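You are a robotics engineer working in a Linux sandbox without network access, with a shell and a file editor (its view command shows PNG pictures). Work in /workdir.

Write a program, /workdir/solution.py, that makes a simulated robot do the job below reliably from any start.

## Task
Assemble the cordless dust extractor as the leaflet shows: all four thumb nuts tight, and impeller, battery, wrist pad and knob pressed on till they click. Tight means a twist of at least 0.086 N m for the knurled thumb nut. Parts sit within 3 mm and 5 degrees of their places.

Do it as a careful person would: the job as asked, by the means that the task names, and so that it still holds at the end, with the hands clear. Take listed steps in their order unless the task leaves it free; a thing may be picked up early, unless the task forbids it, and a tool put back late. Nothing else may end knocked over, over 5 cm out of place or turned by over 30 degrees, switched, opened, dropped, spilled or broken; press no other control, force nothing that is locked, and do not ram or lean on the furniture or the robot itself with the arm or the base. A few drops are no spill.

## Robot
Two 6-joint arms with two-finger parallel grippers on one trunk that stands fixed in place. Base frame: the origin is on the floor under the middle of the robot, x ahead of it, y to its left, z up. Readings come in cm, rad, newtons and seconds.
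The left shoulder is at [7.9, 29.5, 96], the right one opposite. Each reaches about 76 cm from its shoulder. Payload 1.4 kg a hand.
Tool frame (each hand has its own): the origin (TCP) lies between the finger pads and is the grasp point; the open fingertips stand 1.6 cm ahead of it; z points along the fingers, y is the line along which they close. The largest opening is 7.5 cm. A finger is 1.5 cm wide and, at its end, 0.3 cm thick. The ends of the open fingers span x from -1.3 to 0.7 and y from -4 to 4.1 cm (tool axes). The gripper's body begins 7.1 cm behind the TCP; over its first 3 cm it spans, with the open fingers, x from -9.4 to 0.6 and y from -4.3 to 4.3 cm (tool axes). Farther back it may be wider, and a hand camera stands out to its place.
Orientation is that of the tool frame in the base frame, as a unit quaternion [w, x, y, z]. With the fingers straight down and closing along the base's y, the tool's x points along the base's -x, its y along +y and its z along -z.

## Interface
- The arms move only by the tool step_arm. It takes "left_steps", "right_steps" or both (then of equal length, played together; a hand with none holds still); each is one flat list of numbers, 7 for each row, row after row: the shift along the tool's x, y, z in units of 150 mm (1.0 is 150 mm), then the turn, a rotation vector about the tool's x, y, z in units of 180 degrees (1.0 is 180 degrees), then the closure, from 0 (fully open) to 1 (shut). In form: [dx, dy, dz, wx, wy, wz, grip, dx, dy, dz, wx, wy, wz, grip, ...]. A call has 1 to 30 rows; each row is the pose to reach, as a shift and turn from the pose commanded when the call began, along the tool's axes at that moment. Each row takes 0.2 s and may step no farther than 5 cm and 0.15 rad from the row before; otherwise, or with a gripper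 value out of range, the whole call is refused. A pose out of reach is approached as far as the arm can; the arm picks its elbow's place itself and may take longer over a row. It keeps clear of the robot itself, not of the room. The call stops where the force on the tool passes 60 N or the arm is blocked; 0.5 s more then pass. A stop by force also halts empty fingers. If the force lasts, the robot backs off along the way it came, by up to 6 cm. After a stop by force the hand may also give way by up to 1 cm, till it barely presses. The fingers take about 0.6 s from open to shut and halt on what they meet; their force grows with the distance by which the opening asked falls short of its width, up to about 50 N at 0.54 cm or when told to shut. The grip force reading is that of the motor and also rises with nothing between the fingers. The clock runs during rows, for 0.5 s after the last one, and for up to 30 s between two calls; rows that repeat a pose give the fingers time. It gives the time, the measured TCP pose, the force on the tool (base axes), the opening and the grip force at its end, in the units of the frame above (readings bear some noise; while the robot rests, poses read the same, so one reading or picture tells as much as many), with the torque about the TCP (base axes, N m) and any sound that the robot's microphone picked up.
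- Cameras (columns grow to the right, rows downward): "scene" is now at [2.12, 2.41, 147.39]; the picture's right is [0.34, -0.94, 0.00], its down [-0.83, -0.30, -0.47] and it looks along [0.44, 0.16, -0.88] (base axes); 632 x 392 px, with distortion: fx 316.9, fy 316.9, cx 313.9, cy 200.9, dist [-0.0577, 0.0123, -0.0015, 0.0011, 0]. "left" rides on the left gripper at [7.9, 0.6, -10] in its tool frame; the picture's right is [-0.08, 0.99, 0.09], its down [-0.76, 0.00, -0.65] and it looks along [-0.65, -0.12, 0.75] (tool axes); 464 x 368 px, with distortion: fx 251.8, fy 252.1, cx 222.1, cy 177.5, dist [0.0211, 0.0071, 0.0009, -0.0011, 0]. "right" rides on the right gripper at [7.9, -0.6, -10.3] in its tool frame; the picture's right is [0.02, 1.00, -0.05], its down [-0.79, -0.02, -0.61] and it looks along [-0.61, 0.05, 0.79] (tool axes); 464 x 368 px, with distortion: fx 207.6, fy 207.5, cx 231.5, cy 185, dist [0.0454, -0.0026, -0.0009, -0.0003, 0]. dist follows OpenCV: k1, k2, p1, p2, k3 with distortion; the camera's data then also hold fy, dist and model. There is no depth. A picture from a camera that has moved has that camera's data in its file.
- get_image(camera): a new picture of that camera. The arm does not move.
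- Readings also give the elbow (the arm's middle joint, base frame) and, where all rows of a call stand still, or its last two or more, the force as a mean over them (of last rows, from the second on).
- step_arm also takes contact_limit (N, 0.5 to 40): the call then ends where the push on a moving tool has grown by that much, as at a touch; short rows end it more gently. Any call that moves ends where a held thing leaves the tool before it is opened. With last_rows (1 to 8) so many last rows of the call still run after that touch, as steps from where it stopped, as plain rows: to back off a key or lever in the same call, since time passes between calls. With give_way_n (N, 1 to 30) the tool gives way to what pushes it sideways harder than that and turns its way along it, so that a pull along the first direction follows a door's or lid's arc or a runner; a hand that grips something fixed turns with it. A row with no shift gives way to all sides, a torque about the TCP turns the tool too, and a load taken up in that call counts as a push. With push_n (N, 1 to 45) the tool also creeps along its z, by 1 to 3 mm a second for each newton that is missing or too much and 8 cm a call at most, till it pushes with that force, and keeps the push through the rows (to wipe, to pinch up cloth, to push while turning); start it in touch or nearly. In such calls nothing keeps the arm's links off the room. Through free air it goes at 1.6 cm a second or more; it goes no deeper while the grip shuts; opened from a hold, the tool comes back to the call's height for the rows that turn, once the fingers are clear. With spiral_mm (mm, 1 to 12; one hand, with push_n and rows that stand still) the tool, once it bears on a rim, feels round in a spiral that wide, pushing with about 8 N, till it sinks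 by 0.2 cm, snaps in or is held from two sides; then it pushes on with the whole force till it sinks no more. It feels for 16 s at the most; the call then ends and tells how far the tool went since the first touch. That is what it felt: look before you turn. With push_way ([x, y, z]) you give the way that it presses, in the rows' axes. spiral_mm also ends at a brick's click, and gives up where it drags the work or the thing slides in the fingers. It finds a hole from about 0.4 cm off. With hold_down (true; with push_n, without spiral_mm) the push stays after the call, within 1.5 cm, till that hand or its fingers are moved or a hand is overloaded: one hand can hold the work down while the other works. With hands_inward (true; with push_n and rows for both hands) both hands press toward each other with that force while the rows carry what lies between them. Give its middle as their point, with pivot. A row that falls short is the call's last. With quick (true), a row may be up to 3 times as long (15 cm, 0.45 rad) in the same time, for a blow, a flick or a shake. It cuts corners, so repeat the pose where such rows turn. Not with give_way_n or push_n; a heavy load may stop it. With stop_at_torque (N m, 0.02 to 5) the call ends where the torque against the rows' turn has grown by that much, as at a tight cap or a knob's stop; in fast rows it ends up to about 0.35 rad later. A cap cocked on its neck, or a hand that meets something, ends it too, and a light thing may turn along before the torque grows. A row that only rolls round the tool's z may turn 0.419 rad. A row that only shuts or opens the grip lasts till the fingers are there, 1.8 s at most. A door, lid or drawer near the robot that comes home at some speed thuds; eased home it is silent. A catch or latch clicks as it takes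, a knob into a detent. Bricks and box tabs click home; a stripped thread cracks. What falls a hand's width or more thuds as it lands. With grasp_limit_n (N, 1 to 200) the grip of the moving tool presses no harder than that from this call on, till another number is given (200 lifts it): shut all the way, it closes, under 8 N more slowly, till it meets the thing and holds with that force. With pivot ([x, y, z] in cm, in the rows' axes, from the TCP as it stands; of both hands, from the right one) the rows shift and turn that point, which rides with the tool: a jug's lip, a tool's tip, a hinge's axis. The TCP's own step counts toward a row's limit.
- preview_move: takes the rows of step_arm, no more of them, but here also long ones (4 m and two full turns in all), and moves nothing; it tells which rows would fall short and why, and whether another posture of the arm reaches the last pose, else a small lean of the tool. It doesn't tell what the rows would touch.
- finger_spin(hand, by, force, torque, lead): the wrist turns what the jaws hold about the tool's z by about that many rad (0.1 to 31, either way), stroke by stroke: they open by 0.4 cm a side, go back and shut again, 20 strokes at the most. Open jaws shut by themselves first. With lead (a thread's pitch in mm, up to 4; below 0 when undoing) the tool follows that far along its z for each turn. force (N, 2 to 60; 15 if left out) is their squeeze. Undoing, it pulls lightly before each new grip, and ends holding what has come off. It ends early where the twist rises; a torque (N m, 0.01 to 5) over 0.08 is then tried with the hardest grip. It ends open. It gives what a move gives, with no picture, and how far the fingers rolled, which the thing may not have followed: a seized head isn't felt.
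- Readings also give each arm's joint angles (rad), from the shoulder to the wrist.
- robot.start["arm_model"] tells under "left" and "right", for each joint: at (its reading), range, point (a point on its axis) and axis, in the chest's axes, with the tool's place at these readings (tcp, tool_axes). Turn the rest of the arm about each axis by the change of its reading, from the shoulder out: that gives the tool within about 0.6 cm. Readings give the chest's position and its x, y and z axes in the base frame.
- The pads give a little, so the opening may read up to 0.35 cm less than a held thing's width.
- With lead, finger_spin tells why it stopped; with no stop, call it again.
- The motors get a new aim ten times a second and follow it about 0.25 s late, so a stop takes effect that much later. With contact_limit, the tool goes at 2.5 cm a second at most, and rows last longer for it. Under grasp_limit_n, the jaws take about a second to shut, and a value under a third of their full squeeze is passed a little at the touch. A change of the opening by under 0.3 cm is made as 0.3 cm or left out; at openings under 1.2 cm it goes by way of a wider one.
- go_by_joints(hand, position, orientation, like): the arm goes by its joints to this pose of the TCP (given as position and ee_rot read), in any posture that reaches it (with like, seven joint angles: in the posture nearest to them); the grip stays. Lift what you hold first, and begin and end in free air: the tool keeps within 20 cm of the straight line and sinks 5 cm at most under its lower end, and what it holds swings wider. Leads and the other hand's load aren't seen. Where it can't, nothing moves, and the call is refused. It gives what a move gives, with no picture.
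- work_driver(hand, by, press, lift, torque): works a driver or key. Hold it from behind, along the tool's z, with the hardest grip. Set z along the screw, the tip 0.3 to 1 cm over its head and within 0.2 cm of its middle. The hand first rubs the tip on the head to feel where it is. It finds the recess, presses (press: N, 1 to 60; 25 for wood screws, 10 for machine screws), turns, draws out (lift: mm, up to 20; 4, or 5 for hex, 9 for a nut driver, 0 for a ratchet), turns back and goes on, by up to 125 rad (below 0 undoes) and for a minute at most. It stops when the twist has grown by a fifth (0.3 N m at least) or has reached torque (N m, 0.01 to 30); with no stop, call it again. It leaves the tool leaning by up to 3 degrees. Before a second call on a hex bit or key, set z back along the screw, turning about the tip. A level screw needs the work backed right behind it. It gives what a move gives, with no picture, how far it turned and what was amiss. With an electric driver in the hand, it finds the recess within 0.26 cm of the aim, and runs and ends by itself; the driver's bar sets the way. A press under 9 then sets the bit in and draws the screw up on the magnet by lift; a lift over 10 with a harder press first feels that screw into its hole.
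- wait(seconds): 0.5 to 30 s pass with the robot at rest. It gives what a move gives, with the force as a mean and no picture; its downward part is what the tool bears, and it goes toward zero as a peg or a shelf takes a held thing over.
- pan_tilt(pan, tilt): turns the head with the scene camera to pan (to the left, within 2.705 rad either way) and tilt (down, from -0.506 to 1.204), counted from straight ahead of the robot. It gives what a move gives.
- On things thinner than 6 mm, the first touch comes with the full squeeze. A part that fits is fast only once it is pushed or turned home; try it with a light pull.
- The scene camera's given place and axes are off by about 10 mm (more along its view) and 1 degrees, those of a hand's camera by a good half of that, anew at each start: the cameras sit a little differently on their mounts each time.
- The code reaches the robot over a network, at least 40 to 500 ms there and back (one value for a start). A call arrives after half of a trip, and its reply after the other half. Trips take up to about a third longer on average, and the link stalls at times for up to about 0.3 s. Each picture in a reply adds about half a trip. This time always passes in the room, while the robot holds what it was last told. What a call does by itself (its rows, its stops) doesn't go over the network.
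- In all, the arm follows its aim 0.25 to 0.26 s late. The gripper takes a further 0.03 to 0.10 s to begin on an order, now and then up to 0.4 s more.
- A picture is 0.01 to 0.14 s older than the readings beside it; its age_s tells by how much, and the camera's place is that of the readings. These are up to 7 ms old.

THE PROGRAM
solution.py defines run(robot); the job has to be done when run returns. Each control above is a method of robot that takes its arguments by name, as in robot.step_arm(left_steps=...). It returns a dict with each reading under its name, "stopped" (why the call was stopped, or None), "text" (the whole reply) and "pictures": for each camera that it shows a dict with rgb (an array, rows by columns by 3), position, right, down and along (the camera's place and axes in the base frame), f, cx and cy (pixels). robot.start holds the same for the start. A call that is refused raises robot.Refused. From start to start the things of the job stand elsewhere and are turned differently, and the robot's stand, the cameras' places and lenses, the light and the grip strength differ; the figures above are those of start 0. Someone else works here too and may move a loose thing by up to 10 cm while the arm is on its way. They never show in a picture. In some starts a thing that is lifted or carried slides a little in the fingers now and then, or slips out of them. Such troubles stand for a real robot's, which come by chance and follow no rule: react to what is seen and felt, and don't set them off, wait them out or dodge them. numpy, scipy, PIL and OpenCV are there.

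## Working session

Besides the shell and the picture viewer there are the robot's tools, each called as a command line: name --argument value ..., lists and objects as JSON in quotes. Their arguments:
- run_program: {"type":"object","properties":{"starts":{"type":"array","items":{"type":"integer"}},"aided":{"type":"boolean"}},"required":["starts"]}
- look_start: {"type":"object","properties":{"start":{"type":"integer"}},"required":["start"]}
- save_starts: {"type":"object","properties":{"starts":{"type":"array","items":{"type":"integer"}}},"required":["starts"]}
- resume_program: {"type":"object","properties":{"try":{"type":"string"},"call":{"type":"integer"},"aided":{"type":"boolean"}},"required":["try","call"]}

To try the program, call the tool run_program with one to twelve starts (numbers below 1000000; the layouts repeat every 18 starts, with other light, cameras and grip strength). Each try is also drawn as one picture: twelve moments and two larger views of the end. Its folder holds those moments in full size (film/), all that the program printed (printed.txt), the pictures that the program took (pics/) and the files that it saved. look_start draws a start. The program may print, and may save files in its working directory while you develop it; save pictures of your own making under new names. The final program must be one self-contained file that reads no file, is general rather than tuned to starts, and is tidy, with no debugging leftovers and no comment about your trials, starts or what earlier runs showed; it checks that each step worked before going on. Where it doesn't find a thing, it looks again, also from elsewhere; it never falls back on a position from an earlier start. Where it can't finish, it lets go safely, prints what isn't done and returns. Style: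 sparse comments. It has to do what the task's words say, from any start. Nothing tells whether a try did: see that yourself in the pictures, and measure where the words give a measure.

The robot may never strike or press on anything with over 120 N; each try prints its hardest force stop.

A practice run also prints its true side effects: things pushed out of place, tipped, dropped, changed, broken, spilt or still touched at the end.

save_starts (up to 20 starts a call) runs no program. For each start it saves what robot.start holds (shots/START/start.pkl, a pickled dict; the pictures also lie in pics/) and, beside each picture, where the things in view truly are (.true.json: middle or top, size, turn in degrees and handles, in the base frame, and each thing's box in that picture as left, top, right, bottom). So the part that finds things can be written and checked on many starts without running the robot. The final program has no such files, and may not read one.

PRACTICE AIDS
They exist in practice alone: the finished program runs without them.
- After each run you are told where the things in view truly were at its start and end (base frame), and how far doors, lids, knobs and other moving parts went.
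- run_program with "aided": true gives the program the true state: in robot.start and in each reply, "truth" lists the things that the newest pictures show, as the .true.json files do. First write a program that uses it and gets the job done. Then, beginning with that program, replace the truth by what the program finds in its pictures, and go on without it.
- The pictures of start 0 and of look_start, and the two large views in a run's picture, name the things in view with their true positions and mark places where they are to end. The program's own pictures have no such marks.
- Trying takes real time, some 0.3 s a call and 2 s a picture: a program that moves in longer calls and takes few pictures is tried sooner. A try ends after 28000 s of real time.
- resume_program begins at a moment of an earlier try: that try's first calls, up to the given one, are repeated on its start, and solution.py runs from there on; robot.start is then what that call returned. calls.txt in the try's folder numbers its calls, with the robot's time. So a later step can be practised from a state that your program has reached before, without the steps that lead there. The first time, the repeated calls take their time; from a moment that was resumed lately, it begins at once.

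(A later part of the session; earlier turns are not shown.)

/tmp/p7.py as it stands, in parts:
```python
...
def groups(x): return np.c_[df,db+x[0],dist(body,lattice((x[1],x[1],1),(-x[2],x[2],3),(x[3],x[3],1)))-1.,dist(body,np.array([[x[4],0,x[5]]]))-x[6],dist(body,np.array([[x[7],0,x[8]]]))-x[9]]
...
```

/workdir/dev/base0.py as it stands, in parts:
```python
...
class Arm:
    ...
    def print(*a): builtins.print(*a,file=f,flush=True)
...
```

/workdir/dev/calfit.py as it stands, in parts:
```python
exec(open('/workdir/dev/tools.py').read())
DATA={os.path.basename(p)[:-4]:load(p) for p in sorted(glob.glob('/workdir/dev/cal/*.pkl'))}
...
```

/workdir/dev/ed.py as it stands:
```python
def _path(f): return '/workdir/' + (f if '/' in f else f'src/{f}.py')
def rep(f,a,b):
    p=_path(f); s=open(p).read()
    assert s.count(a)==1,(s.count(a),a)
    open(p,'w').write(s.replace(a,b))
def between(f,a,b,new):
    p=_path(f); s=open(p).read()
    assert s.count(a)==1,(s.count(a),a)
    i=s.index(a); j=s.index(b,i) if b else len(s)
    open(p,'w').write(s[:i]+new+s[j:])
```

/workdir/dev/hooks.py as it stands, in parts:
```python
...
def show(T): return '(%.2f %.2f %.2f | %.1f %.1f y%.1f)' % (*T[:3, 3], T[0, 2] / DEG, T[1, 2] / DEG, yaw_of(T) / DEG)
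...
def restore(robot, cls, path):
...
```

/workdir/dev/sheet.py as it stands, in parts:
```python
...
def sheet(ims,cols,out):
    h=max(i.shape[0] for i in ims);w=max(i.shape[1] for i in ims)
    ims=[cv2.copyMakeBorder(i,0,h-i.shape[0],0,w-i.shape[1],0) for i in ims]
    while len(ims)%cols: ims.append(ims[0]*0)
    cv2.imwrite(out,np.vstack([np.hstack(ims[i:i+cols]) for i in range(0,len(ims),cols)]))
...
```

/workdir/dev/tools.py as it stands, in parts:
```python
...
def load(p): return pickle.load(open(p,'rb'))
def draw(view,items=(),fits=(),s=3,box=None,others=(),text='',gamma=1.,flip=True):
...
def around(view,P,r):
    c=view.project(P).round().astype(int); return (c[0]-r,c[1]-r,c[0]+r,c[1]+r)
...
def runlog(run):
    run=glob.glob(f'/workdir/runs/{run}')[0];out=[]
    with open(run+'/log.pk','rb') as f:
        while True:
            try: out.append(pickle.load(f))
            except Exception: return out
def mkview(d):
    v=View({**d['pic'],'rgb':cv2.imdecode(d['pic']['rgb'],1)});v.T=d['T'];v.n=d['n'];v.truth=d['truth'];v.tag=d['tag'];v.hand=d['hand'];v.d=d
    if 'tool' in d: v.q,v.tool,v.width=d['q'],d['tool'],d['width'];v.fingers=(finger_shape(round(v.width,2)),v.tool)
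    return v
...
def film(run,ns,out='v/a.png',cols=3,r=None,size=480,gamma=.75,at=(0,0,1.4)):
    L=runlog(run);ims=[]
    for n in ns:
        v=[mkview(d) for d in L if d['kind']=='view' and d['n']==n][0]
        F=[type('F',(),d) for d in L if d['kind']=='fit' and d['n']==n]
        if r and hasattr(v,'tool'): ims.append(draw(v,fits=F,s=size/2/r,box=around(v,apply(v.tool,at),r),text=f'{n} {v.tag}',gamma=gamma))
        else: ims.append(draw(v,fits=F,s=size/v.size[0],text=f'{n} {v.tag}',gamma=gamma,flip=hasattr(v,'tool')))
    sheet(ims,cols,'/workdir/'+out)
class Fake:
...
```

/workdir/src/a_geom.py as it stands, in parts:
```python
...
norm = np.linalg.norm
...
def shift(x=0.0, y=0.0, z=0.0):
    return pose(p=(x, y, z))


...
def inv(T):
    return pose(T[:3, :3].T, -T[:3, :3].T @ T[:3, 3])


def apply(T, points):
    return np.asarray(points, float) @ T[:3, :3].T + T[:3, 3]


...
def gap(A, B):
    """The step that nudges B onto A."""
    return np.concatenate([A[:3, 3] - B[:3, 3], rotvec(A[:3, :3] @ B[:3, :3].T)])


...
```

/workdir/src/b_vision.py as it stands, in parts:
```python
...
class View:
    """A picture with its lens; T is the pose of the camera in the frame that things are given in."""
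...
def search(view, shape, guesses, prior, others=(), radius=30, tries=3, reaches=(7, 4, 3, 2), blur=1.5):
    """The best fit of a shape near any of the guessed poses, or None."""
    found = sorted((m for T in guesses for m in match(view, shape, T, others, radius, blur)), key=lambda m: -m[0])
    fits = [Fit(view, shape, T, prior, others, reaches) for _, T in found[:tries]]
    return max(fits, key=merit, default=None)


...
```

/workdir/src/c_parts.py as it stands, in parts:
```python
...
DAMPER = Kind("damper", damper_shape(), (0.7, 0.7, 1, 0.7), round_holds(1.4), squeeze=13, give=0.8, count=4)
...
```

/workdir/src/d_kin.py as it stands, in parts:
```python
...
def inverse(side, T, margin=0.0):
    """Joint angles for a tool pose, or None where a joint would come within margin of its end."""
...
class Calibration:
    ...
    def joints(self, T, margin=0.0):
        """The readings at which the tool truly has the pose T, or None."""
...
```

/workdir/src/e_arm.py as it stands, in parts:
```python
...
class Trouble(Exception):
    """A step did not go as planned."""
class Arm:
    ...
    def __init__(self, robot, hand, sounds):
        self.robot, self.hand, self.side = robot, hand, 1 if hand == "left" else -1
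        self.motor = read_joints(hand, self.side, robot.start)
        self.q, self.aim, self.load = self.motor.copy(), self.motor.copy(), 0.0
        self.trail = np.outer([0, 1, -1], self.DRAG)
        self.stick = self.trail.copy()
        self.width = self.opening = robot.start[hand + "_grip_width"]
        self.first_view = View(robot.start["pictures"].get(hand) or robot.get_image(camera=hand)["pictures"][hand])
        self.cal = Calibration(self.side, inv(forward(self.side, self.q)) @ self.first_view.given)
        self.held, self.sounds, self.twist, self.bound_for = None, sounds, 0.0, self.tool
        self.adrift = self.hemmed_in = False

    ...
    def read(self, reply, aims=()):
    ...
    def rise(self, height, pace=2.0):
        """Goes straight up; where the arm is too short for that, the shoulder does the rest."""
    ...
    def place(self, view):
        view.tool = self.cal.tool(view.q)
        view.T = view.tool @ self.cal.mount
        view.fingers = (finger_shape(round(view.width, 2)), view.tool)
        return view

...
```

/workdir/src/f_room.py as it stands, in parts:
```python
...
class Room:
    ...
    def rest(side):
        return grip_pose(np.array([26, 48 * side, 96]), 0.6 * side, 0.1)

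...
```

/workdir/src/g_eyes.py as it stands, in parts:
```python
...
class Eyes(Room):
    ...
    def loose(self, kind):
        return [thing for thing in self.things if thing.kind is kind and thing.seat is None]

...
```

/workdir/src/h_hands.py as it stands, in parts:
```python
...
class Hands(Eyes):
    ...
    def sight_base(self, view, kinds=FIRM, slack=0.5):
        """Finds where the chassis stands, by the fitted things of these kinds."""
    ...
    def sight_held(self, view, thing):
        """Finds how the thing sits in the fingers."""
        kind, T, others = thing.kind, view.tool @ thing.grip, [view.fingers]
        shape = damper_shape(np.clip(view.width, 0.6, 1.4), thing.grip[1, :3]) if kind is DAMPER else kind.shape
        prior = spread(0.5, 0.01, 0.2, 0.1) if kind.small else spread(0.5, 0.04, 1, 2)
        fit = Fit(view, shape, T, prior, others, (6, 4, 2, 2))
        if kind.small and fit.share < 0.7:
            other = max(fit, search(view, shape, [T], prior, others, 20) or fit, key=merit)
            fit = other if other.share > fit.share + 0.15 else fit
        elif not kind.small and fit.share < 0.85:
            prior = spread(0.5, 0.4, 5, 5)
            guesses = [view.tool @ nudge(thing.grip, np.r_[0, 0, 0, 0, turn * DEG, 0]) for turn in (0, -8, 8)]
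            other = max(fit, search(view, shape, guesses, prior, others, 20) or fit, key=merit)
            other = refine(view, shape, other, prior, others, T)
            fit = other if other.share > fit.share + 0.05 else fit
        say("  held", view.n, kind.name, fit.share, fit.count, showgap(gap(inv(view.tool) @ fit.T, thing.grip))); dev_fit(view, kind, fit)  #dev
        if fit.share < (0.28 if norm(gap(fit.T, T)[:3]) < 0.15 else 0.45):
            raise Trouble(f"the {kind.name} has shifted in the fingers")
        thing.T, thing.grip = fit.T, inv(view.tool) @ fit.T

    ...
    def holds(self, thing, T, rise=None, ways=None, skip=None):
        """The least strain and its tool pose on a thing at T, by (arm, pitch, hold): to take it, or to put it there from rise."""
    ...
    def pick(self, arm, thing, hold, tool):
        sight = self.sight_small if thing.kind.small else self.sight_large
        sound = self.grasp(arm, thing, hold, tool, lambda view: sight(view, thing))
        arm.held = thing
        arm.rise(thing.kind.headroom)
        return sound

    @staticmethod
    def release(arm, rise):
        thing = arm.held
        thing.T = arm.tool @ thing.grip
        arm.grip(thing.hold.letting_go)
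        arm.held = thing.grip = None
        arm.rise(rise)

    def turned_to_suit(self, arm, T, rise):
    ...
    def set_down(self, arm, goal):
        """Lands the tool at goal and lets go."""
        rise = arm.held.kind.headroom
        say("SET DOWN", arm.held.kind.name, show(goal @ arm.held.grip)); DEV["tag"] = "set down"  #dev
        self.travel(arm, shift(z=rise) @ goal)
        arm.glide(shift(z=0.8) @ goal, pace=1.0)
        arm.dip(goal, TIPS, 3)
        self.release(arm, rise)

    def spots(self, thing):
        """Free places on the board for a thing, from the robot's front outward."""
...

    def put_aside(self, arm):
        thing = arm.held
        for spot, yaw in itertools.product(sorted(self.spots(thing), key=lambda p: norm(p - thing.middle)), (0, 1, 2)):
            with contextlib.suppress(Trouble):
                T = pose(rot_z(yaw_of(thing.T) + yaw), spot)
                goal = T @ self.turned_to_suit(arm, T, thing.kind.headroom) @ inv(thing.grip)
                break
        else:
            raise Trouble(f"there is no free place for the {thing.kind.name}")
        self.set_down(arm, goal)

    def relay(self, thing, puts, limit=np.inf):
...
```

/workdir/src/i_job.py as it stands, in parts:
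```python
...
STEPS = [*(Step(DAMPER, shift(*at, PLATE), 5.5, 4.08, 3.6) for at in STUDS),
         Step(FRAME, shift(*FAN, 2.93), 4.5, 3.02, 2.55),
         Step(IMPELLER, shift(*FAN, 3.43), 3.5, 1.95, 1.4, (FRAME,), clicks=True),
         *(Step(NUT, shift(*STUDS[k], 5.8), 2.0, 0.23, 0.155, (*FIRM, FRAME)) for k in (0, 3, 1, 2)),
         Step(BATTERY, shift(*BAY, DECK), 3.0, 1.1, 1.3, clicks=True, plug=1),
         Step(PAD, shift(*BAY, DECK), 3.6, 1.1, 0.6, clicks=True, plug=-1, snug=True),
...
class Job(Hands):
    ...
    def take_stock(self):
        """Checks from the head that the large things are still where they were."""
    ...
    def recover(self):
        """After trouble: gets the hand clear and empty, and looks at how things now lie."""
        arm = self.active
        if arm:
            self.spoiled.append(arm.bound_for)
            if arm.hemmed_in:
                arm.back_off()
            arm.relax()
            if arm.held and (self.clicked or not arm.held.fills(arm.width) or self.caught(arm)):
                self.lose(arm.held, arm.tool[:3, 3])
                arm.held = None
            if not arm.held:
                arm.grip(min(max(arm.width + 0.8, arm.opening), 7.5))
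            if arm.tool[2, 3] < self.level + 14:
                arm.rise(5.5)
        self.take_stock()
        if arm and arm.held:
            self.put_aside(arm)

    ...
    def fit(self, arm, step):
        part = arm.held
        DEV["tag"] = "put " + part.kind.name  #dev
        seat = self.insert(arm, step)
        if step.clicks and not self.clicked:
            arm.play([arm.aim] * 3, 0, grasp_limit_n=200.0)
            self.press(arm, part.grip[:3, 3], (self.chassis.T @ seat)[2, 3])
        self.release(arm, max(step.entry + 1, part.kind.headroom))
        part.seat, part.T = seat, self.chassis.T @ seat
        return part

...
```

```bash
cd /workdir; sed -n '/CHECKPOINT s00/,$p' runs/040_start167/out.txt | cut -c1-170 | head -90
```

```text
  82.3 CHECKPOINT s00 call 47
  82.3 STEP 0 damper real 96
  82.3 plan 3.33 1.8
  82.3 PICK damper right (29.50 0.74 74.92 | -0.0 -0.0 y0.0) pitch 15.05 0.0
  82.3 travel left (25.91 47.94 97.65 | 4.7 3.2 y34.4) short 0.0 ends 5.21 12.75
 109.1 travel right (29.42 0.45 79.12 | 3.9 14.4 y74.8) short 0.0 ends 13.25 1.68
 114.6   loose 21 damper (0.95, 70, '[-0.3 -0.3 -0.0 mm | 0.0 0.0 -0.0]')
 114.6   line_up [9.7 8.5 0.0 mm | 3.1 -2.9 0.5] height 2.43 elbow 1.9
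 118.0    trim [0.1 -0.5 0.0 mm | -0.1 -0.0 0.3] [-0.13 20.78  0.    1.8   0.69 -5.39]
 118.0   loose 22 damper (0.72, 42, '[0.3 -0.1 0.8 mm | -0.0 0.0 -0.0]')
 118.0   line_up [0.5 0.1 0.0 mm | -0.1 -0.0 0.3] height 0.77 elbow 1.93
 120.0   dipped [-0.8 -0.7 -0.8 mm | 0.0 0.1 -0.3]
 122.1   gripped 1.01 14.2 [0.0 0.0 0.0 mm | 0.0 -0.0 0.0]
 123.7 travel right (43.38 -8.28 84.02 | 12.0 8.7 y36.4) short 0.0 ends 2.34 1.58
 127.7   held 23 damper 0.55 23 [-0.2 0.1 0.0 mm | -0.0 -0.0 0.0]
 127.7   base 23 1.0 421 [-0.6 -1.4 -0.2 mm | -0.1 0.0 -0.1]
 127.7   line_up [3.3 1.6 0.0 mm | 0.9 -1.8 0.5] height 1.5 elbow 1.57
 129.3    trim [-0.7 -0.4 0.0 mm | 0.0 -0.0 -0.2] [-0.15 22.69  0.    3.25  0.64  3.21]
 130.9    trim [1.3 0.7 -0.0 mm | 0.2 -0.4 -0.2] [-0.14 21.23  0.   -5.84  0.6   3.37]
 132.6    trim [0.1 0.1 0.0 mm | 0.1 -0.1 -0.2] [-0.14 21.04  0.   -0.65  0.61  3.41]
 132.6   held 24 damper 0.6 25 [-0.1 -0.1 0.0 mm | -0.0 -0.0 0.0]
 132.6   base 24 1.0 424 [0.5 1.0 0.5 mm | -0.0 -0.0 -0.1]
 132.6   line_up [0.3 0.9 0.0 mm | 0.1 -0.1 -0.3] height 0.81 elbow 1.6
 132.6    trim [0.3 0.9 0.0 mm | 0.1 -0.1 -0.3] [ 0.49 19.67 -0.   -3.01 -0.67  6.29]
 134.6    trim [-1.6 -0.2 0.0 mm | -0.1 0.4 -0.3] [ 0.49 19.37  0.    5.88 -0.62  6.36]
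 136.3    trim [-0.8 0.2 0.0 mm | -0.0 0.2 -0.3] [ 0.49 19.46 -0.    2.38 -0.64  6.33]
 137.9    trim [-0.8 0.2 0.0 mm | -0.0 0.2 -0.3] [ 0.49 19.46 -0.    2.37 -0.64  6.33]
 139.6    trim [1.1 1.3 -0.0 mm | 0.2 -0.2 -0.3] [ 0.49 19.67 -0.   -6.47 -0.69  6.26]
 141.3    trim [-0.1 0.7 0.0 mm | 0.1 0.0 -0.3] [ 0.49 19.55 -0.   -1.18 -0.66  6.3 ]
 141.3   held 25 damper 0.69 29 [0.1 -0.0 -0.0 mm | -0.0 -0.0 0.0]
 141.3   base 25 1.0 424 [-0.1 -0.1 0.5 mm | -0.0 -0.0 0.0]
 141.3   line_up [-0.1 0.7 0.0 mm | 0.1 0.0 -0.3] height 0.81 elbow 1.6
 145.2   blind [-0.1 -0.6 26.8 mm | -0.1 -0.1 -0.0]
 145.2   held 26 damper 0.86 36 [0.0 0.4 -0.0 mm | 0.0 -0.0 -0.0]
 145.2   base 26 1.0 406 [-0.2 -0.5 0.1 mm | -0.0 -0.0 0.1]
 145.2 PECK 0 height 2.72 [0.6 -0.6 27.2 mm | -0.1 -0.1 -0.2] TRUE(-0.2 0.8 28.0 mm y7 t0)
 151.2   base 28 1.0 459 [0.8 1.3 1.2 mm | 0.1 -0.1 -0.0]
 151.2 CONFIRM 28 damper (0.8, 51, 0.04, 0.0) TRUE(-0.2 -0.2 -0.0 mm y8 t0)
 151.2 CHECKPOINT s01 call 77
 151.2 STEP 1 damper real 181
 151.2 plan 3.36 1.8
 151.2 PICK damper right (29.72 -4.74 74.92 | -0.0 0.0 y0.0) pitch 14.98 0.0
 151.2 travel right (29.51 -4.95 79.12 | 10.5 10.5 y44.8) short 0.0 ends 1.09 1.68
 159.7   loose 29 damper (0.95, 70, '[0.0 -0.2 0.4 mm | 0.0 -0.0 0.0]')
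 159.7   line_up [10.6 10.7 0.0 mm | 3.2 -2.9 0.3] height 2.29 elbow 2.11
 162.9    trim [-0.2 0.2 0.0 mm | 0.0 0.1 0.1] [ 0.01 23.45 -0.   -0.16 -2.   -0.81]
 162.9   loose 30 damper (1.0, 58, '[0.9 -0.1 0.4 mm | 0.0 -0.0 -0.0]')
 162.9   line_up [0.9 0.4 0.0 mm | 0.0 0.1 0.1] height 0.76 elbow 2.13
 164.8   dipped [-0.9 -0.5 -0.7 mm | -0.1 -0.1 -0.1]
 166.8   gripped 1.03 13.0 [-0.4 0.2 -0.0 mm | 0.1 0.1 0.0]
 168.3 travel right (36.30 -8.98 84.12 | 12.2 8.7 y35.0) short 0.0 ends 2.54 1.57
 171.5   held 31 damper 0.64 27 [-0.2 0.2 0.0 mm | -0.0 -0.0 0.0]
 171.5   base 31 1.0 421 [-0.8 -1.1 -0.2 mm | -0.0 0.0 -0.1]
 171.5   line_up [4.1 1.9 0.0 mm | 1.1 -2.0 -0.3] height 1.49 elbow 1.91
 174.6    trim [-0.2 0.3 0.0 mm | 0.1 0.0 -0.1] [ 0.14 24.47  0.   -0.01 -1.44  2.23]
 174.6   held 32 damper 0.69 29 [-0.0 -0.0 -0.0 mm | -0.0 -0.0 0.0]
 174.6   base 32 1.0 410 [0.4 0.1 -0.1 mm | -0.0 -0.0 0.0]
 174.6   line_up [0.2 0.4 0.0 mm | 0.1 0.0 -0.1] height 0.85 elbow 1.94
 178.2   blind [0.4 -0.8 37.4 mm | -0.2 -0.1 0.1]
 178.2   held 33 damper 0.62 26 [0.1 -0.2 -0.0 mm | -0.0 -0.0 0.0]
 178.2   base 33 1.0 376 [0.6 0.4 6.5 mm | 0.2 -0.2 -0.0]
 178.2 PECK 0 height 3.12 [-0.0 -0.3 31.2 mm | -0.1 0.1 0.1] TRUE(0.0 0.6 29.0 mm y-96 t1)
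 184.3   base 35 1.0 420 [0.1 0.3 0.5 mm | 0.1 -0.1 -0.1]
 184.3 CONFIRM 35 damper (0.76, 52, 0.05, 0.0) TRUE(0.0 0.6 -0.0 mm y-96 t0)
 184.3 travel right (25.91 -47.94 97.65 | 4.7 -3.2 y-34.4) short 0.0 ends 1.61 13.1
 188.3   board 0.83 [0.2 -0.1 -0.7 mm | -0.0 -0.0 0.0]
 188.3 FINAL mper(-0.2 -0.2 -0.0 mm y8 t0) mper(0.0 0.6 -0.0 mm y-96 t0) mper(-71.7 -0.2 -0.0 mm y8 t0) mper(-71.5 0.6 -0.0 mm y-96 t0) rame(133.5 -141.1 -29.3 mm y-40 t0
```

```bash
cd /workdir && cat >> dev/tools.py <<'E'
def picview(H,run,name,width):
    """A hand picture of a final-build run, placed with the calibration in H."""
    d=json.load(open(f'/workdir/runs/{run}/pics/{name}.json')); d['rgb']=cv2.imread(f'/workdir/runs/{run}/pics/{name}.png')[:,:,::-1]
    v=View(d); v.n=name; v.tag=''
    if 'scene' in name: v.T=H.head; return v
    arm=H.arms['right' in name]; v.q=inverse(arm.side,v.given@inv(arm.cal.told_mount),-.1); v.width=width
    arm.q=arm.motor=arm.aim=v.q; arm.width=width
    return arm.place(v)
E
cat runs/039_start167/pics/086_right.json | head -c 900; cat > /tmp/t2.py <<'E'
exec(open('/workdir/dev/tools.py').read())
H=restore(Fake(),Job,'040_start167/cp_s00')
arm=H.arms[1]
L=runlog('040_start167')
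v=[mkview(d) for d in L if d['kind']=='view' and d['n']==23][0]
f=[d for d in L if d['kind']=='fit' and d['n']==23][0]
print(f.keys())
part=min(H.loose(DAMPER),key=lambda t:norm(t.T[:2,3]-[29.5,.7])); part.hold=DAMPER.holds[0]; part.grip=inv(v.tool)@f['T']; arm.held=part; H.active=arm
for n in ('076','079','080','082','086'):
    v=picview(H,'039_start167',n+'_right',1.0)
    try:
        H.sight_held(v,part); H.sight_base(v)
    except Trouble as e: print('TROUBLE',e)
    print(show(inv(H.chassis.T@STEPS[0].seat)@part.T))
H.set_down=lambda arm,goal:print('set down',show(goal))
print(H.spots(part))
H.put_aside(arm)
E
python3 /tmp/t2.py
```

```text
{"position": [34.67, -15.11, 91.15], "right": [-0.5487, 0.8359, 0.0055], "down": [0.486, 0.3136, 0.8157], "along": [0.6801, 0.4504, -0.5784], "f": 216.5, "cx": 226.8, "cy": 178.4, "fy": 216.5, "dist": [0.0359, -0.0141, 0.0005, -0.0012, 0], "model": "radial", "age_s": 0.042}dict_keys(['kind', 'clock', 'tag', 'n', 'name', 'T', 'points', 'miss', 'trust'])
  held 076_right damper 0.5 21 [0.7 -0.1 -0.2 mm | -0.0 -0.0 0.0]
  base 076_right 1.0 425 [0.7 -2.2 -0.7 mm | -0.1 -0.0 -0.4]
(0.07 -0.10 5.51 | 0.2 0.2 y-134.8)
  held 079_right damper 0.62 26 [-0.0 -0.1 0.0 mm | -0.0 -0.0 0.0]
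  base 079_right 1.0 425 [-0.8 1.0 -0.4 mm | -0.0 0.0 0.2]
(0.02 -0.31 4.88 | -0.3 0.9 y-134.1)
  held 080_right damper 0.62 26 [0.1 0.0 -0.0 mm | -0.0 -0.0 0.0]
  base 080_right 1.0 424 [-0.1 -0.1 -0.4 mm | -0.0 0.1 -0.0]
(0.03 -0.32 4.88 | -0.3 1.0 y-134.1)
  held 082_right damper 0.45 19 [0.0 0.1 -0.0 mm | -0.0 -0.0 0.0]
  base 082_right 1.0 426 [0.2 -0.1 0.3 mm | -0.0 -0.0 -0.0]
(-0.02 -0.18 4.87 | -0.1 0.7 y-134.1)
  held 086_right damper 0.38 16 [-0.0 0.1 0.0 mm | -0.0 -0.0 0.0]
  base 086_right 1.0 425 [0.1 0.7 0.2 mm | -0.0 -0.0 0.1]
(-0.08 -0.02 4.85 | 0.0 0.4 y-134.1)
[array([35.11,  6.84, 74.92]), array([35.3 , 13.84, 74.92]), array([ 29.52, -15.02,  74.92]), array([ 35.49, -16.18,  74.92]), array([46.27, 12.54, 74.92]), array([41.38, 16.68, 74.92]), array([30.41, 17.97, 74.92]), array([ 47.51, -15.5 ,  74.92]), array([ 29.36, -21.01,  74.92]), array([39.54, 22.73, 74.92])]
set down (47.25 -15.83 76.61 | 9.2 11.6 y52.0)
```

```bash
cd /workdir && cat >> /tmp/t2.py <<'E'
H.spoiled.append(arm.tool)
d=json.load(open('/workdir/runs/039_start167/pics/091_scene.json')); d['rgb']=cv2.imread('/workdir/runs/039_start167/pics/091_scene.png')[:,:,::-1]
H.robot=type('R',(),dict(get_image=lambda camera:dict(pictures=dict(scene=d),clock=0),Refused=KeyError))
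dev_view=lambda arm,view,r:setattr(view,'n',0)
H.active=None; arm.q=arm.cal.joints(H.rest(-1))
t0=time.time();H.take_stock();print(time.time()-t0)
t0=time.time();H.put_aside(arm);print(time.time()-t0)
del H.set_down
arm.resync=lambda:None
arm.follow=lambda p,*a:print('follow',len(p))
arm.dip=arm.grip=lambda *a:None
H.put_aside(arm)
E
python3 /tmp/t2.py | tail -16; head -20 runs/039_start167/calls.txt; grep -c . runs/039_start167/calls.txt; grep -h -o "[a-z_]* *(*refused.*" runs/03*/calls.txt | sort | uniq -c
```

```text
  stock chassis 0.97 520 [-0.5 0.8 0.2 mm | -0.0 -0.3 0.1]
  stock impeller 0.98 149 [-0.2 -0.1 0.0 mm | 0.0 -0.0 -0.6]
  stock fan frame 0.86 292 [0.1 0.0 -0.1 mm | 0.0 -0.1 0.2]
  stock wrist pad 0.74 166 [-0.1 0.0 -0.0 mm | 0.0 0.0 0.2]
  stock hood 0.91 377 [-0.1 -0.1 0.3 mm | -0.0 -0.0 -0.0]
  stock filter 0.87 326 [0.0 -0.1 -0.1 mm | -0.0 -0.0 0.0]
  stock grille 0.91 342 [0.0 0.0 0.1 mm | -0.0 -0.2 0.1]
  stock battery 0.99 195 [0.0 -0.0 0.0 mm | 0.0 0.0 -0.2]
0.12087750434875488
set down (47.25 -15.83 76.61 | 9.2 11.6 y52.0)
0.025365352630615234
SET DOWN damper (47.51 -15.50 74.92 | -0.0 -0.0 y-23.4)
travel right (47.25 -15.83 79.11 | 9.2 11.6 y52.0) short 0.0 ends 13.1 2.38
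follow 18
follow 49
follow 4
1 3.6 s step_arm
2 6.3 s step_arm
3 7.5 s pan_tilt
4 7.6 s get_image
5 17.7 s go_by_joints
6 21.8 s step_arm
7 21.9 s get_image
8 24.6 s step_arm
9 24.8 s get_image
10 27.6 s step_arm
11 27.8 s get_image
12 31.7 s step_arm
13 31.9 s get_image
14 35.5 s step_arm
15 35.6 s get_image
16 38.6 s step_arm
17 38.8 s get_image
18 41.3 s step_arm
19 41.5 s get_image
20 43.5 s step_arm
78
```

```bash
cd /workdir && cat > /tmp/t3.py <<'E'
exec(open('/workdir/dev/tools.py').read())
L=runlog('040_start167')
v0=[mkview(d) for d in L if d['kind']=='view' and d['n']==23][0]
f=[d for d in L if d['kind']=='fit' and d['n']==23][0]
ims=[]
FF=[]
def dev_fit(view,kind,fit):
    if kind is DAMPER: FF.append(fit)
for w in (1.0,0.85,0.7):
    H=restore(Fake(),Job,'040_start167/cp_s00'); arm=H.arms[1]
    part=min(H.loose(DAMPER),key=lambda t:norm(t.T[:2,3]-[29.5,.7])); part.hold=DAMPER.holds[0]; part.grip=inv(v0.tool)@f['T']; arm.held=part; H.active=arm
    print('width',w)
    for n in ('076','079','082','086'):
        v=picview(H,'039_start167',n+'_right',w)
        try: H.sight_held(v,part)
        except Trouble as e: print('TROUBLE',e)
        ims.append(draw(v,items=[v.fingers],fits=FF[-1:],s=330/60,box=around(v,apply(v.tool,(0,0,1.4)),30),text=f'{n} w{w}',gamma=.6))
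sheet(ims,4,'/workdir/v/a.png')
E
python3 /tmp/t3.py
```

```text
width 1.0
  held 076_right damper 0.5 21 [0.7 -0.1 -0.2 mm | -0.0 -0.0 0.0]
  held 079_right damper 0.62 26 [-0.0 -0.1 0.0 mm | -0.0 -0.0 0.0]
  held 082_right damper 0.45 19 [0.1 0.1 -0.0 mm | -0.0 -0.0 0.0]
  held 086_right damper 0.38 16 [-0.0 0.1 0.0 mm | -0.0 -0.0 0.0]
width 0.85
  held 076_right damper 0.42 16 [0.7 -0.6 -0.2 mm | -0.0 -0.0 0.0]
  held 079_right damper 0.58 22 [-0.0 0.1 -0.0 mm | -0.0 -0.0 0.0]
  held 082_right damper 0.46 18 [0.1 0.1 -0.0 mm | -0.0 -0.0 0.0]
  held 086_right damper 0.3 12 [-0.1 -0.2 0.0 mm | -0.0 -0.0 0.0]
width 0.7
  held 076_right damper 0.35 15 [0.7 -0.9 -0.2 mm | -0.0 -0.0 0.0]
  held 079_right damper 0.45 19 [0.0 0.1 -0.0 mm | -0.0 -0.0 0.0]
  held 082_right damper 0.37 15 [0.1 0.0 -0.0 mm | -0.0 -0.0 0.0]
  held 086_right damper 0.26 11 [-0.2 -0.4 0.1 mm | -0.0 -0.0 0.0]
TROUBLE the damper has shifted in the fingers
```

View /workdir/v/a.png

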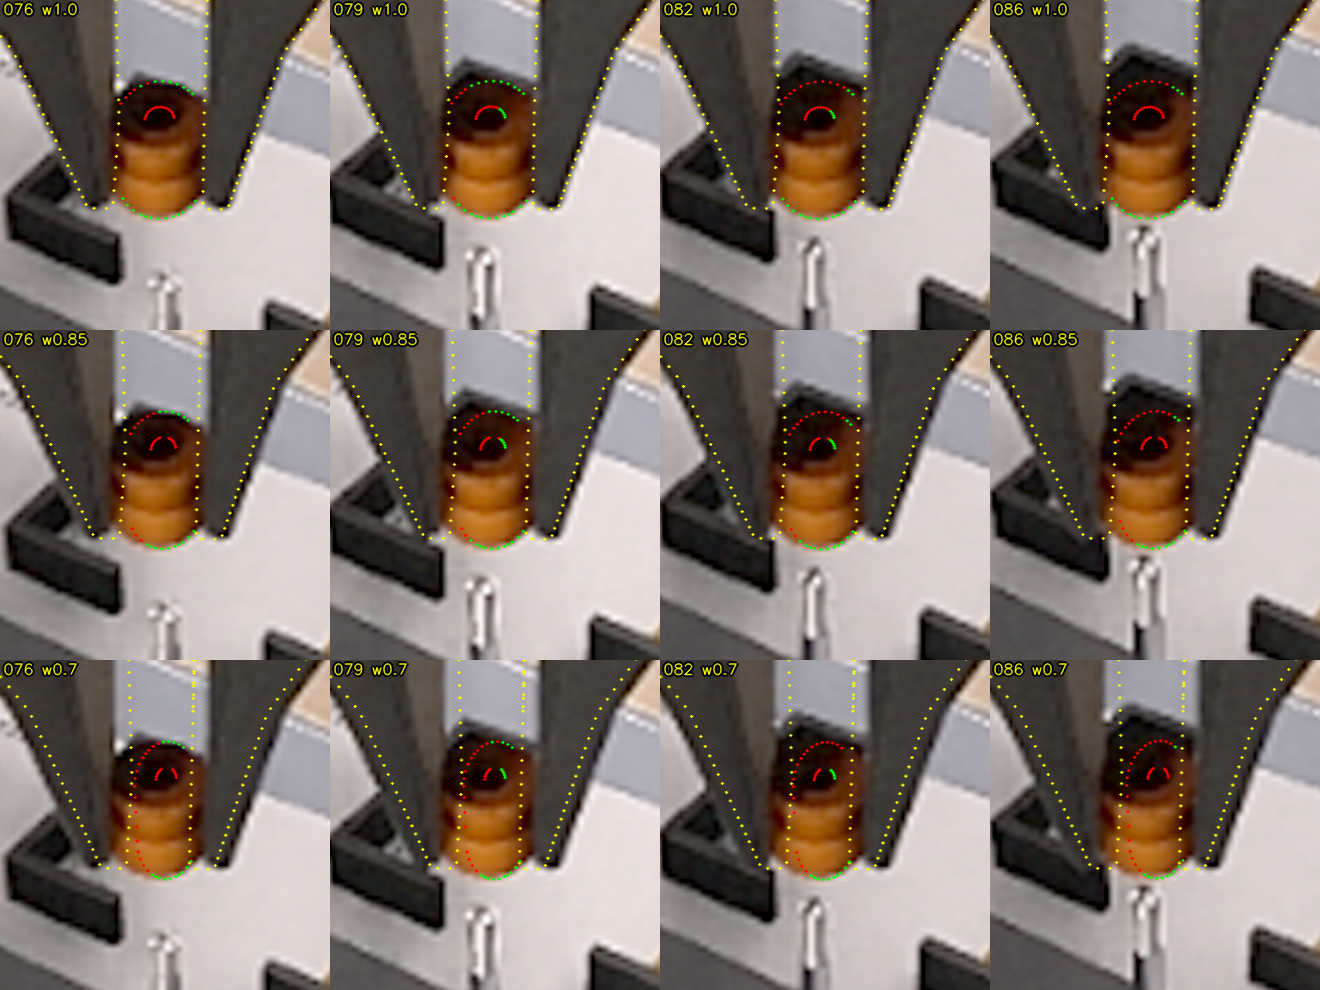

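```bash
cd /workdir && cat > /tmp/t4.py <<'E'
exec(open('/workdir/dev/tools.py').read())
L=runlog('040_start167')
v0=[mkview(d) for d in L if d['kind']=='view' and d['n']==23][0]
f=[d for d in L if d['kind']=='fit' and d['n']==23][0]
rng=np.random.default_rng(0)
O=[]
def say(*a):
    if a[0]=='  held': O.append('%.2f%s'%(a[3],a[5].split(' mm')[0]))
for k in range(14):
    H=restore(Fake(),Job,'040_start167/cp_s00'); arm=H.arms[1]
    part=min(H.loose(DAMPER),key=lambda t:norm(t.T[:2,3]-[29.5,.7])); part.hold=DAMPER.holds[0]; part.grip=inv(v0.tool)@shift(*rng.normal(size=3)*.06)@f['T']; arm.held=part; H.active=arm
    w=rng.uniform(.95,1.08);O.clear()
    for n in ('076','079','080','082','086'):
        v=picview(H,'039_start167',n+'_right',w)
        try: H.sight_held(v,part)
        except Trouble as e: O.append('TROUBLE')
    H.set_down=lambda arm,goal:O.append('down')
    try: H.put_aside(arm)
    except Trouble as e: O.append(str(e))
    print(*O)
E
python3 /tmp/t4.py; python3 - <<'E'
import re,glob,numpy as np
for f in sorted(glob.glob('/workdir/runs/03[78]_start*/out.txt')):
    L=open(f).read().split('\n')
    for i,l in enumerate(L):
        m=re.search(r'held (\d+) (thumb nut|damper|knob) ([\d.]+) (\d+) \[(\S+) (\S+) (\S+) mm \| (\S+) (\S+) (\S+)\]',l)
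        if m:
            a=[float(x) for x in m.groups()[4:]]
            if np.linalg.norm(a[:3])>1.8 or float(m[3])<.5:
                nxt=next((x for x in L[i:i+40] if 'PECK' in x or 'GAUGE' in x),'')
                print(f[14:-8],l[:90],'|',nxt[:120])
E
```

```text
0.52[1.1 -0.1 -0.3 0.60[-0.1 -0.2 0.0 0.60[0.1 0.0 -0.0 0.43[0.1 0.1 -0.0 0.38[-0.1 0.0 0.0 down
0.52[1.4 -0.4 -0.4 0.63[-0.1 -0.1 0.0 0.63[0.1 0.0 -0.0 0.48[0.0 0.0 -0.0 0.41[-0.0 0.0 0.0 down
0.43[-0.5 0.0 0.1 0.60[0.0 0.0 -0.0 0.57[0.1 0.0 -0.0 0.43[0.0 0.1 -0.0 0.52[-5.8 -0.4 -3.1 there is no free place for the damper
0.40[-1.3 -1.0 0.4 TROUBLE 0.55[-1.3 -1.0 0.4 0.57[0.1 0.0 -0.0 0.45[0.1 0.1 -0.0 0.38[-0.1 -0.0 0.0 down
0.50[0.6 -0.1 -0.2 0.62[-0.1 -0.1 0.0 0.64[0.1 0.0 -0.0 0.45[0.0 0.1 -0.0 0.38[-0.0 0.1 0.0 down
0.48[0.6 -0.8 -0.2 0.64[-0.0 -0.1 0.0 0.62[0.1 0.0 -0.0 0.45[0.0 0.1 -0.0 0.40[-0.1 0.0 0.0 down
0.49[0.6 0.3 -0.2 0.65[-0.0 -0.1 0.0 0.65[0.1 0.0 -0.0 0.47[0.0 0.0 -0.0 0.40[-0.0 0.0 0.0 down
0.48[-0.1 -0.5 0.0 0.60[-0.0 -0.0 -0.0 0.62[0.1 0.0 -0.0 0.48[0.1 0.1 -0.0 0.38[-0.1 0.1 0.0 down
0.52[0.9 -0.5 -0.3 0.62[-0.0 -0.1 0.0 0.62[0.1 0.0 -0.0 0.45[0.0 0.1 -0.0 0.38[-0.0 0.1 0.0 down
0.50[0.8 -0.2 -0.2 0.60[-0.1 -0.2 0.0 0.64[0.1 0.0 -0.0 0.45[0.0 0.1 -0.0 0.38[-0.0 0.1 0.0 down
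0.51[1.5 -1.3 -0.4 0.60[-0.1 -0.2 0.0 0.63[0.1 0.0 -0.0 0.47[0.0 0.0 -0.0 0.40[-0.0 0.1 0.0 down
0.52[1.6 0.2 -0.4 0.63[-0.1 -0.1 0.0 0.63[0.1 0.0 -0.0 0.44[0.0 0.0 -0.0 0.41[-0.0 0.0 0.0 down
0.50[2.2 -0.2 -0.6 0.62[-0.1 -0.1 0.0 0.62[0.1 0.0 -0.0 0.43[0.0 0.1 -0.0 0.38[-0.0 0.1 0.0 down
0.40[0.0 -0.7 -0.0 0.55[0.0 0.1 -0.0 0.57[0.1 0.0 -0.0 0.45[0.0 0.1 -0.0 0.36[-0.1 -0.0 0.0 down
037_start128 1120.3   held 176 thumb nut 0.9 91 [3.4 0.2 -2.0 mm | -0.0 -0.0 0.0] | 1141.7 GAUGE [-3.7 -1.0 -0.5 mm | 0.1 -0.0 0.1] [-3.3 -2.0 0.0 mm | 0.1 -0.0 0.1] TRUE(-3.1 -1.3 -0.3 mm y-41 t0) [ 0.23
037_start128 1168.9   held 184 thumb nut 0.91 90 [-2.0 -0.0 1.1 mm | 0.0 -0.0 -0.0] | 1168.9 PECK 0 height 0.07 [0.5 -0.0 0.7 mm | -0.3 -0.1 -0.5] TRUE(0.4 -0.4 1.0 mm y-38 t0)
038_start146  343.1   held 62 damper 0.59 17 [-2.0 0.0 1.2 mm | 0.0 0.0 -0.0] |  365.1 PECK 0 height 2.0 [0.1 -0.3 20.0 mm | -0.5 -0.0 -0.1] TRUE(0.3 -1.0 20.0 mm y-36 t0)
038_start146  602.1   held 102 thumb nut 0.86 86 [1.7 0.1 -0.8 mm | -0.0 -0.0 0.0] |  612.2 GAUGE [-4.2 0.0 0.2 mm | 0.2 0.1 -0.1] [-0.09  0.34 -0.19] TRUE(-3.8 -0.1 -0.3 mm y144 t0)
038_start146 1075.4   held 138 thumb nut 0.9 104 [2.5 0.1 -1.5 mm | -0.0 0.0 0.0] | 1082.4 GAUGE [-3.8 -1.2 0.1 mm | 0.3 0.0 -0.3] [-0.05  0.19 -0.08] TRUE(-4.8 -0.8 -0.3 mm y-41 t0)
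038_start146 2837.0   held 313 knob 0.78 47 [2.2 0.2 -1.3 mm | 0.0 -0.0 -0.0] | 2861.5 PECK 0 height 0.22 [-0.4 0.1 2.2 mm | -0.2 0.4 -0.2] TRUE(-0.8 -0.1 2.0 mm y72 t0)
038_start148 1234.5   held 136 thumb nut 0.75 62 [-2.3 0.4 -0.0 mm | -0.2 -7.1 0.0] | 1241.1 GAUGE [3.4 -0.5 -0.9 mm | 0.1 0.2 -0.2] [0.   0.33 0.96] TRUE(4.7 0.7 -1.3 mm y-62 t5)
038_start148 1607.1   held 169 thumb nut 0.91 67 [-3.0 1.7 -0.9 mm | -7.2 -13.1 -1.9] | 1622.2 PECK 0 height 0.04 [-0.2 3.5 0.4 mm | 1.0 0.2 -0.5] TRUE(0.4 6.0 -3.0 mm y8 t15)
038_start150 1512.5   held 163 thumb nut 0.94 81 [2.1 -0.0 -1.0 mm | 0.0 0.0 -0.0] | 1524.3 PECK 0 height 0.15 [-1.4 0.1 1.5 mm | -0.0 0.0 -0.4] TRUE(-0.5 -0.6 -0.0 mm y4 t0)
038_start150 2064.8   held 206 knob 1.0 60 [1.6 -0.1 -0.9 mm | -0.0 0.0 0.0] | 2076.3 PECK 0 height 0.96 [-0.3 0.6 9.6 mm | 0.1 -0.1 -0.1] 
038_start152  351.3   held 71 thumb nut 0.96 81 [2.3 -0.0 -0.4 mm | 0.0 0.0 -0.0] |  355.7 GAUGE [3.1 0.8 0.9 mm | -0.2 -0.0 0.1] [ 0.22 -0.87 -0.88] TRUE(3.0 0.0 -0.3 mm y-1 t1)
038_start155 1411.1   held 152 thumb nut 0.39 32 [0.4 0.5 0.1 mm | 0.0 0.0 0.0] | 
038_start157  205.7   held 35 damper 0.43 25 [-0.0 -0.6 -0.0 mm | 0.0 0.0 0.0] |  205.7 PECK 0 height 2.55 [0.4 -0.5 25.5 mm | 0.0 -0.0 0.5] TRUE(1.1 0.9 25.0 mm y38 t0)
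```

```bash
cd /workdir && cat > /tmp/e.py <<'E'
exec(open('/workdir/dev/ed.py').read())
rep('h_hands','''            fit = other if other.share > fit.share + 0.15 else fit
''','''            fit = other if other.share > max(fit.share + 0.15, 0.7) else fit
''')
rep('h_hands','''(0.28 if norm(gap(fit.T, T)[:3]) < 0.15 else 0.45)''','''(0.28 if norm(gap(fit.T, T)[:3]) < 0.22 else 0.45)''')
rep('h_hands','''        arm.held = thing
        arm.rise(thing.kind.headroom)
''','''        arm.held, arm.took_at = thing, arm.tool
        arm.rise(thing.kind.headroom)
''')
rep('h_hands','''    def release(arm, rise):''','''    def release(arm):''')
rep('h_hands','''        arm.held = thing.grip = None
        arm.rise(rise)
''','''        arm.held = thing.grip = None
''')
rep('h_hands','''        self.release(arm, rise)
''','''        self.release(arm)
        arm.rise(rise)
''')
rep('h_hands','''    def put_aside(self, arm):
        thing = arm.held
''','''    def put_aside(self, arm):
        """Sets the held thing down at a free place, or else where it was taken."""
        thing, goal = arm.held, arm.took_at
''')
rep('h_hands','''        else:
            raise Trouble(f"there is no free place for the {thing.kind.name}")
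''','')
rep('i_job','''        self.release(arm, max(step.entry + 1, part.kind.headroom))
        part.seat, part.T = seat, self.chassis.T @ seat
''','''        self.release(arm)
        part.seat, part.T = seat, self.chassis.T @ seat
        arm.rise(max(step.entry + 1, part.kind.headroom))
''')
rep('i_job','''        arm = self.active
        if arm:
            self.spoiled''','''        arm = next((arm for arm in self.arms if arm.held), self.active)
        if arm:
            self.spoiled''')
rep('e_arm','''        self.held, self.sounds, self.twist, self.bound_for = None, sounds, 0.0, self.tool
''','''        self.held, self.sounds, self.twist = None, sounds, 0.0
        self.bound_for = self.took_at = self.tool
''')
E
python3 /tmp/e.py; for d in runs/039_*; do echo "$d: scene pics $(ls $d/pics | grep scene.png | sort -n | tr '\n' ' ' | sed 's/_scene.png//g') last $(ls $d/pics | sort -n | tail -1)"; done; grep -h TROUBLE runs/03[4-8]_*/out.txt | cut -c8-90 | sed 's/[0-9.]\+/N/g; s/left hand\|right hand/H/' | sort | uniq -c | sort -rn | head -40
```

```text
runs/039_start162: scene pics 000 005 564  last 1263_right.png
runs/039_start163: scene pics 000 005 254 255 963 1188 1245  last 1265_right.png
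runs/039_start164: scene pics 000 005 898 1410 1458 1467 1476 1485 1494 1495 1504 1513  last 1543_right.png
runs/039_start165: scene pics 000 005 1035  last 1244_right.png
runs/039_start166: scene pics 000 005 062  last 1237_right.png
runs/039_start167: scene pics 000 005 091 092  last 095_right.png
runs/039_start168: scene pics 000 005  last 1215_right.png
runs/039_start169: scene pics 000 005  last 1106_right.png
runs/039_start170: scene pics 000 005 760 774 1008  last 1152_right.png
runs/039_start171: scene pics 000 005 183 184 201 202 606  last 1205_right.png
     16 TROUBLE the fingers missed a thumb nut
      8 TROUBLE the thumb nut lies the other way up
      7 TROUBLE the thumb nut cannot be got at
      7 TROUBLE something holds the hand up
      6 TROUBLE the tipped thumb nut cannot be got at
      6 TROUBLE the thumb nut is not where it was
      6 TROUBLE the fingers hold only the top of the damper
      5 TROUBLE the damper is not where it was
      4 TROUBLE the hand does not come to rest over its aim
      4 TROUBLE the fingers missed the fan frame
      4 TROUBLE the chassis is not where it was
      4 TROUBLE stopped in row N (H): the held thing left the tool; the commanded p
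      3 TROUBLE the knob is not where it was
      3 TROUBLE stopped in row N (H): the held thing left the tool; the commanded
      3 TROUBLE H out of reach, approached as far as the arm can: row N (row N: th
      2 TROUBLE the thumb nut does not sit in its place
      2 TROUBLE the place is out of reach
      2 TROUBLE the fingers missed the impeller
      2 TROUBLE stopped in row N (H): the held thing left the tool; the commanded 
      2 TROUBLE no thumb nut is to be seen
      1 TROUBLE the knob does not go into its place
      1 TROUBLE the impeller does not sit in its place
      1 TROUBLE the fingers slipped off a thumb nut
      1 TROUBLE the fingers missed the thumb nut
      1 TROUBLE the fingers missed the knob
      1 TROUBLE the filter is not where it was
      1 TROUBLE the filter cannot be got at
      1 TROUBLE the fan frame is not where it was
      1 TROUBLE the damper does not sit in its place
      1 TROUBLE the battery needs another hold
      1 TROUBLE the battery is not where it was
      1 TROUBLE the battery does not sit in its place
      1 TROUBLE stopped in row N (H): the force on the tool passed its limit at N 
      1 TROUBLE stopped in row N (H): the force on the tool passed its limit at N
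```

```bash
cd /workdir && python3 - <<'E'
import cv2,glob,numpy as np
ims=[]
for s in (162,163,164,165,166,168,169,170,171):
    im=cv2.imread(f'runs/039_start{s}/film.png')[600:,:640]
    im=cv2.resize(im,(512,320),interpolation=cv2.INTER_AREA); cv2.putText(im,str(s),(3,18),0,.7,(0,0,255),2); ims.append(im)
cv2.imwrite('v/b.png',np.vstack([np.hstack(ims[k:k+3]) for k in (0,3,6)]))
ims=[]
for n in (1410,1458,1467,1476,1485,1494,1495,1504,1513):
    im=cv2.imread(f'runs/039_start164/pics/{n}_scene.png')[20:260,130:530]; cv2.putText(im,str(n),(3,18),0,.7,(0,0,255),2); ims.append(im)
cv2.imwrite('v/a.png',np.vstack([np.hstack(ims[k:k+3]) for k in (0,3,6)]))
E
ls runs/039_start164/film
```

```text
00_0s.png
01_77s.png
02_210s.png
03_411s.png
04_795s.png
05_1089s.png
06_1491s.png
07_1982s.png
08_2666s.png
09_2818s.png
10_2867s.png
11_2974s.png
```

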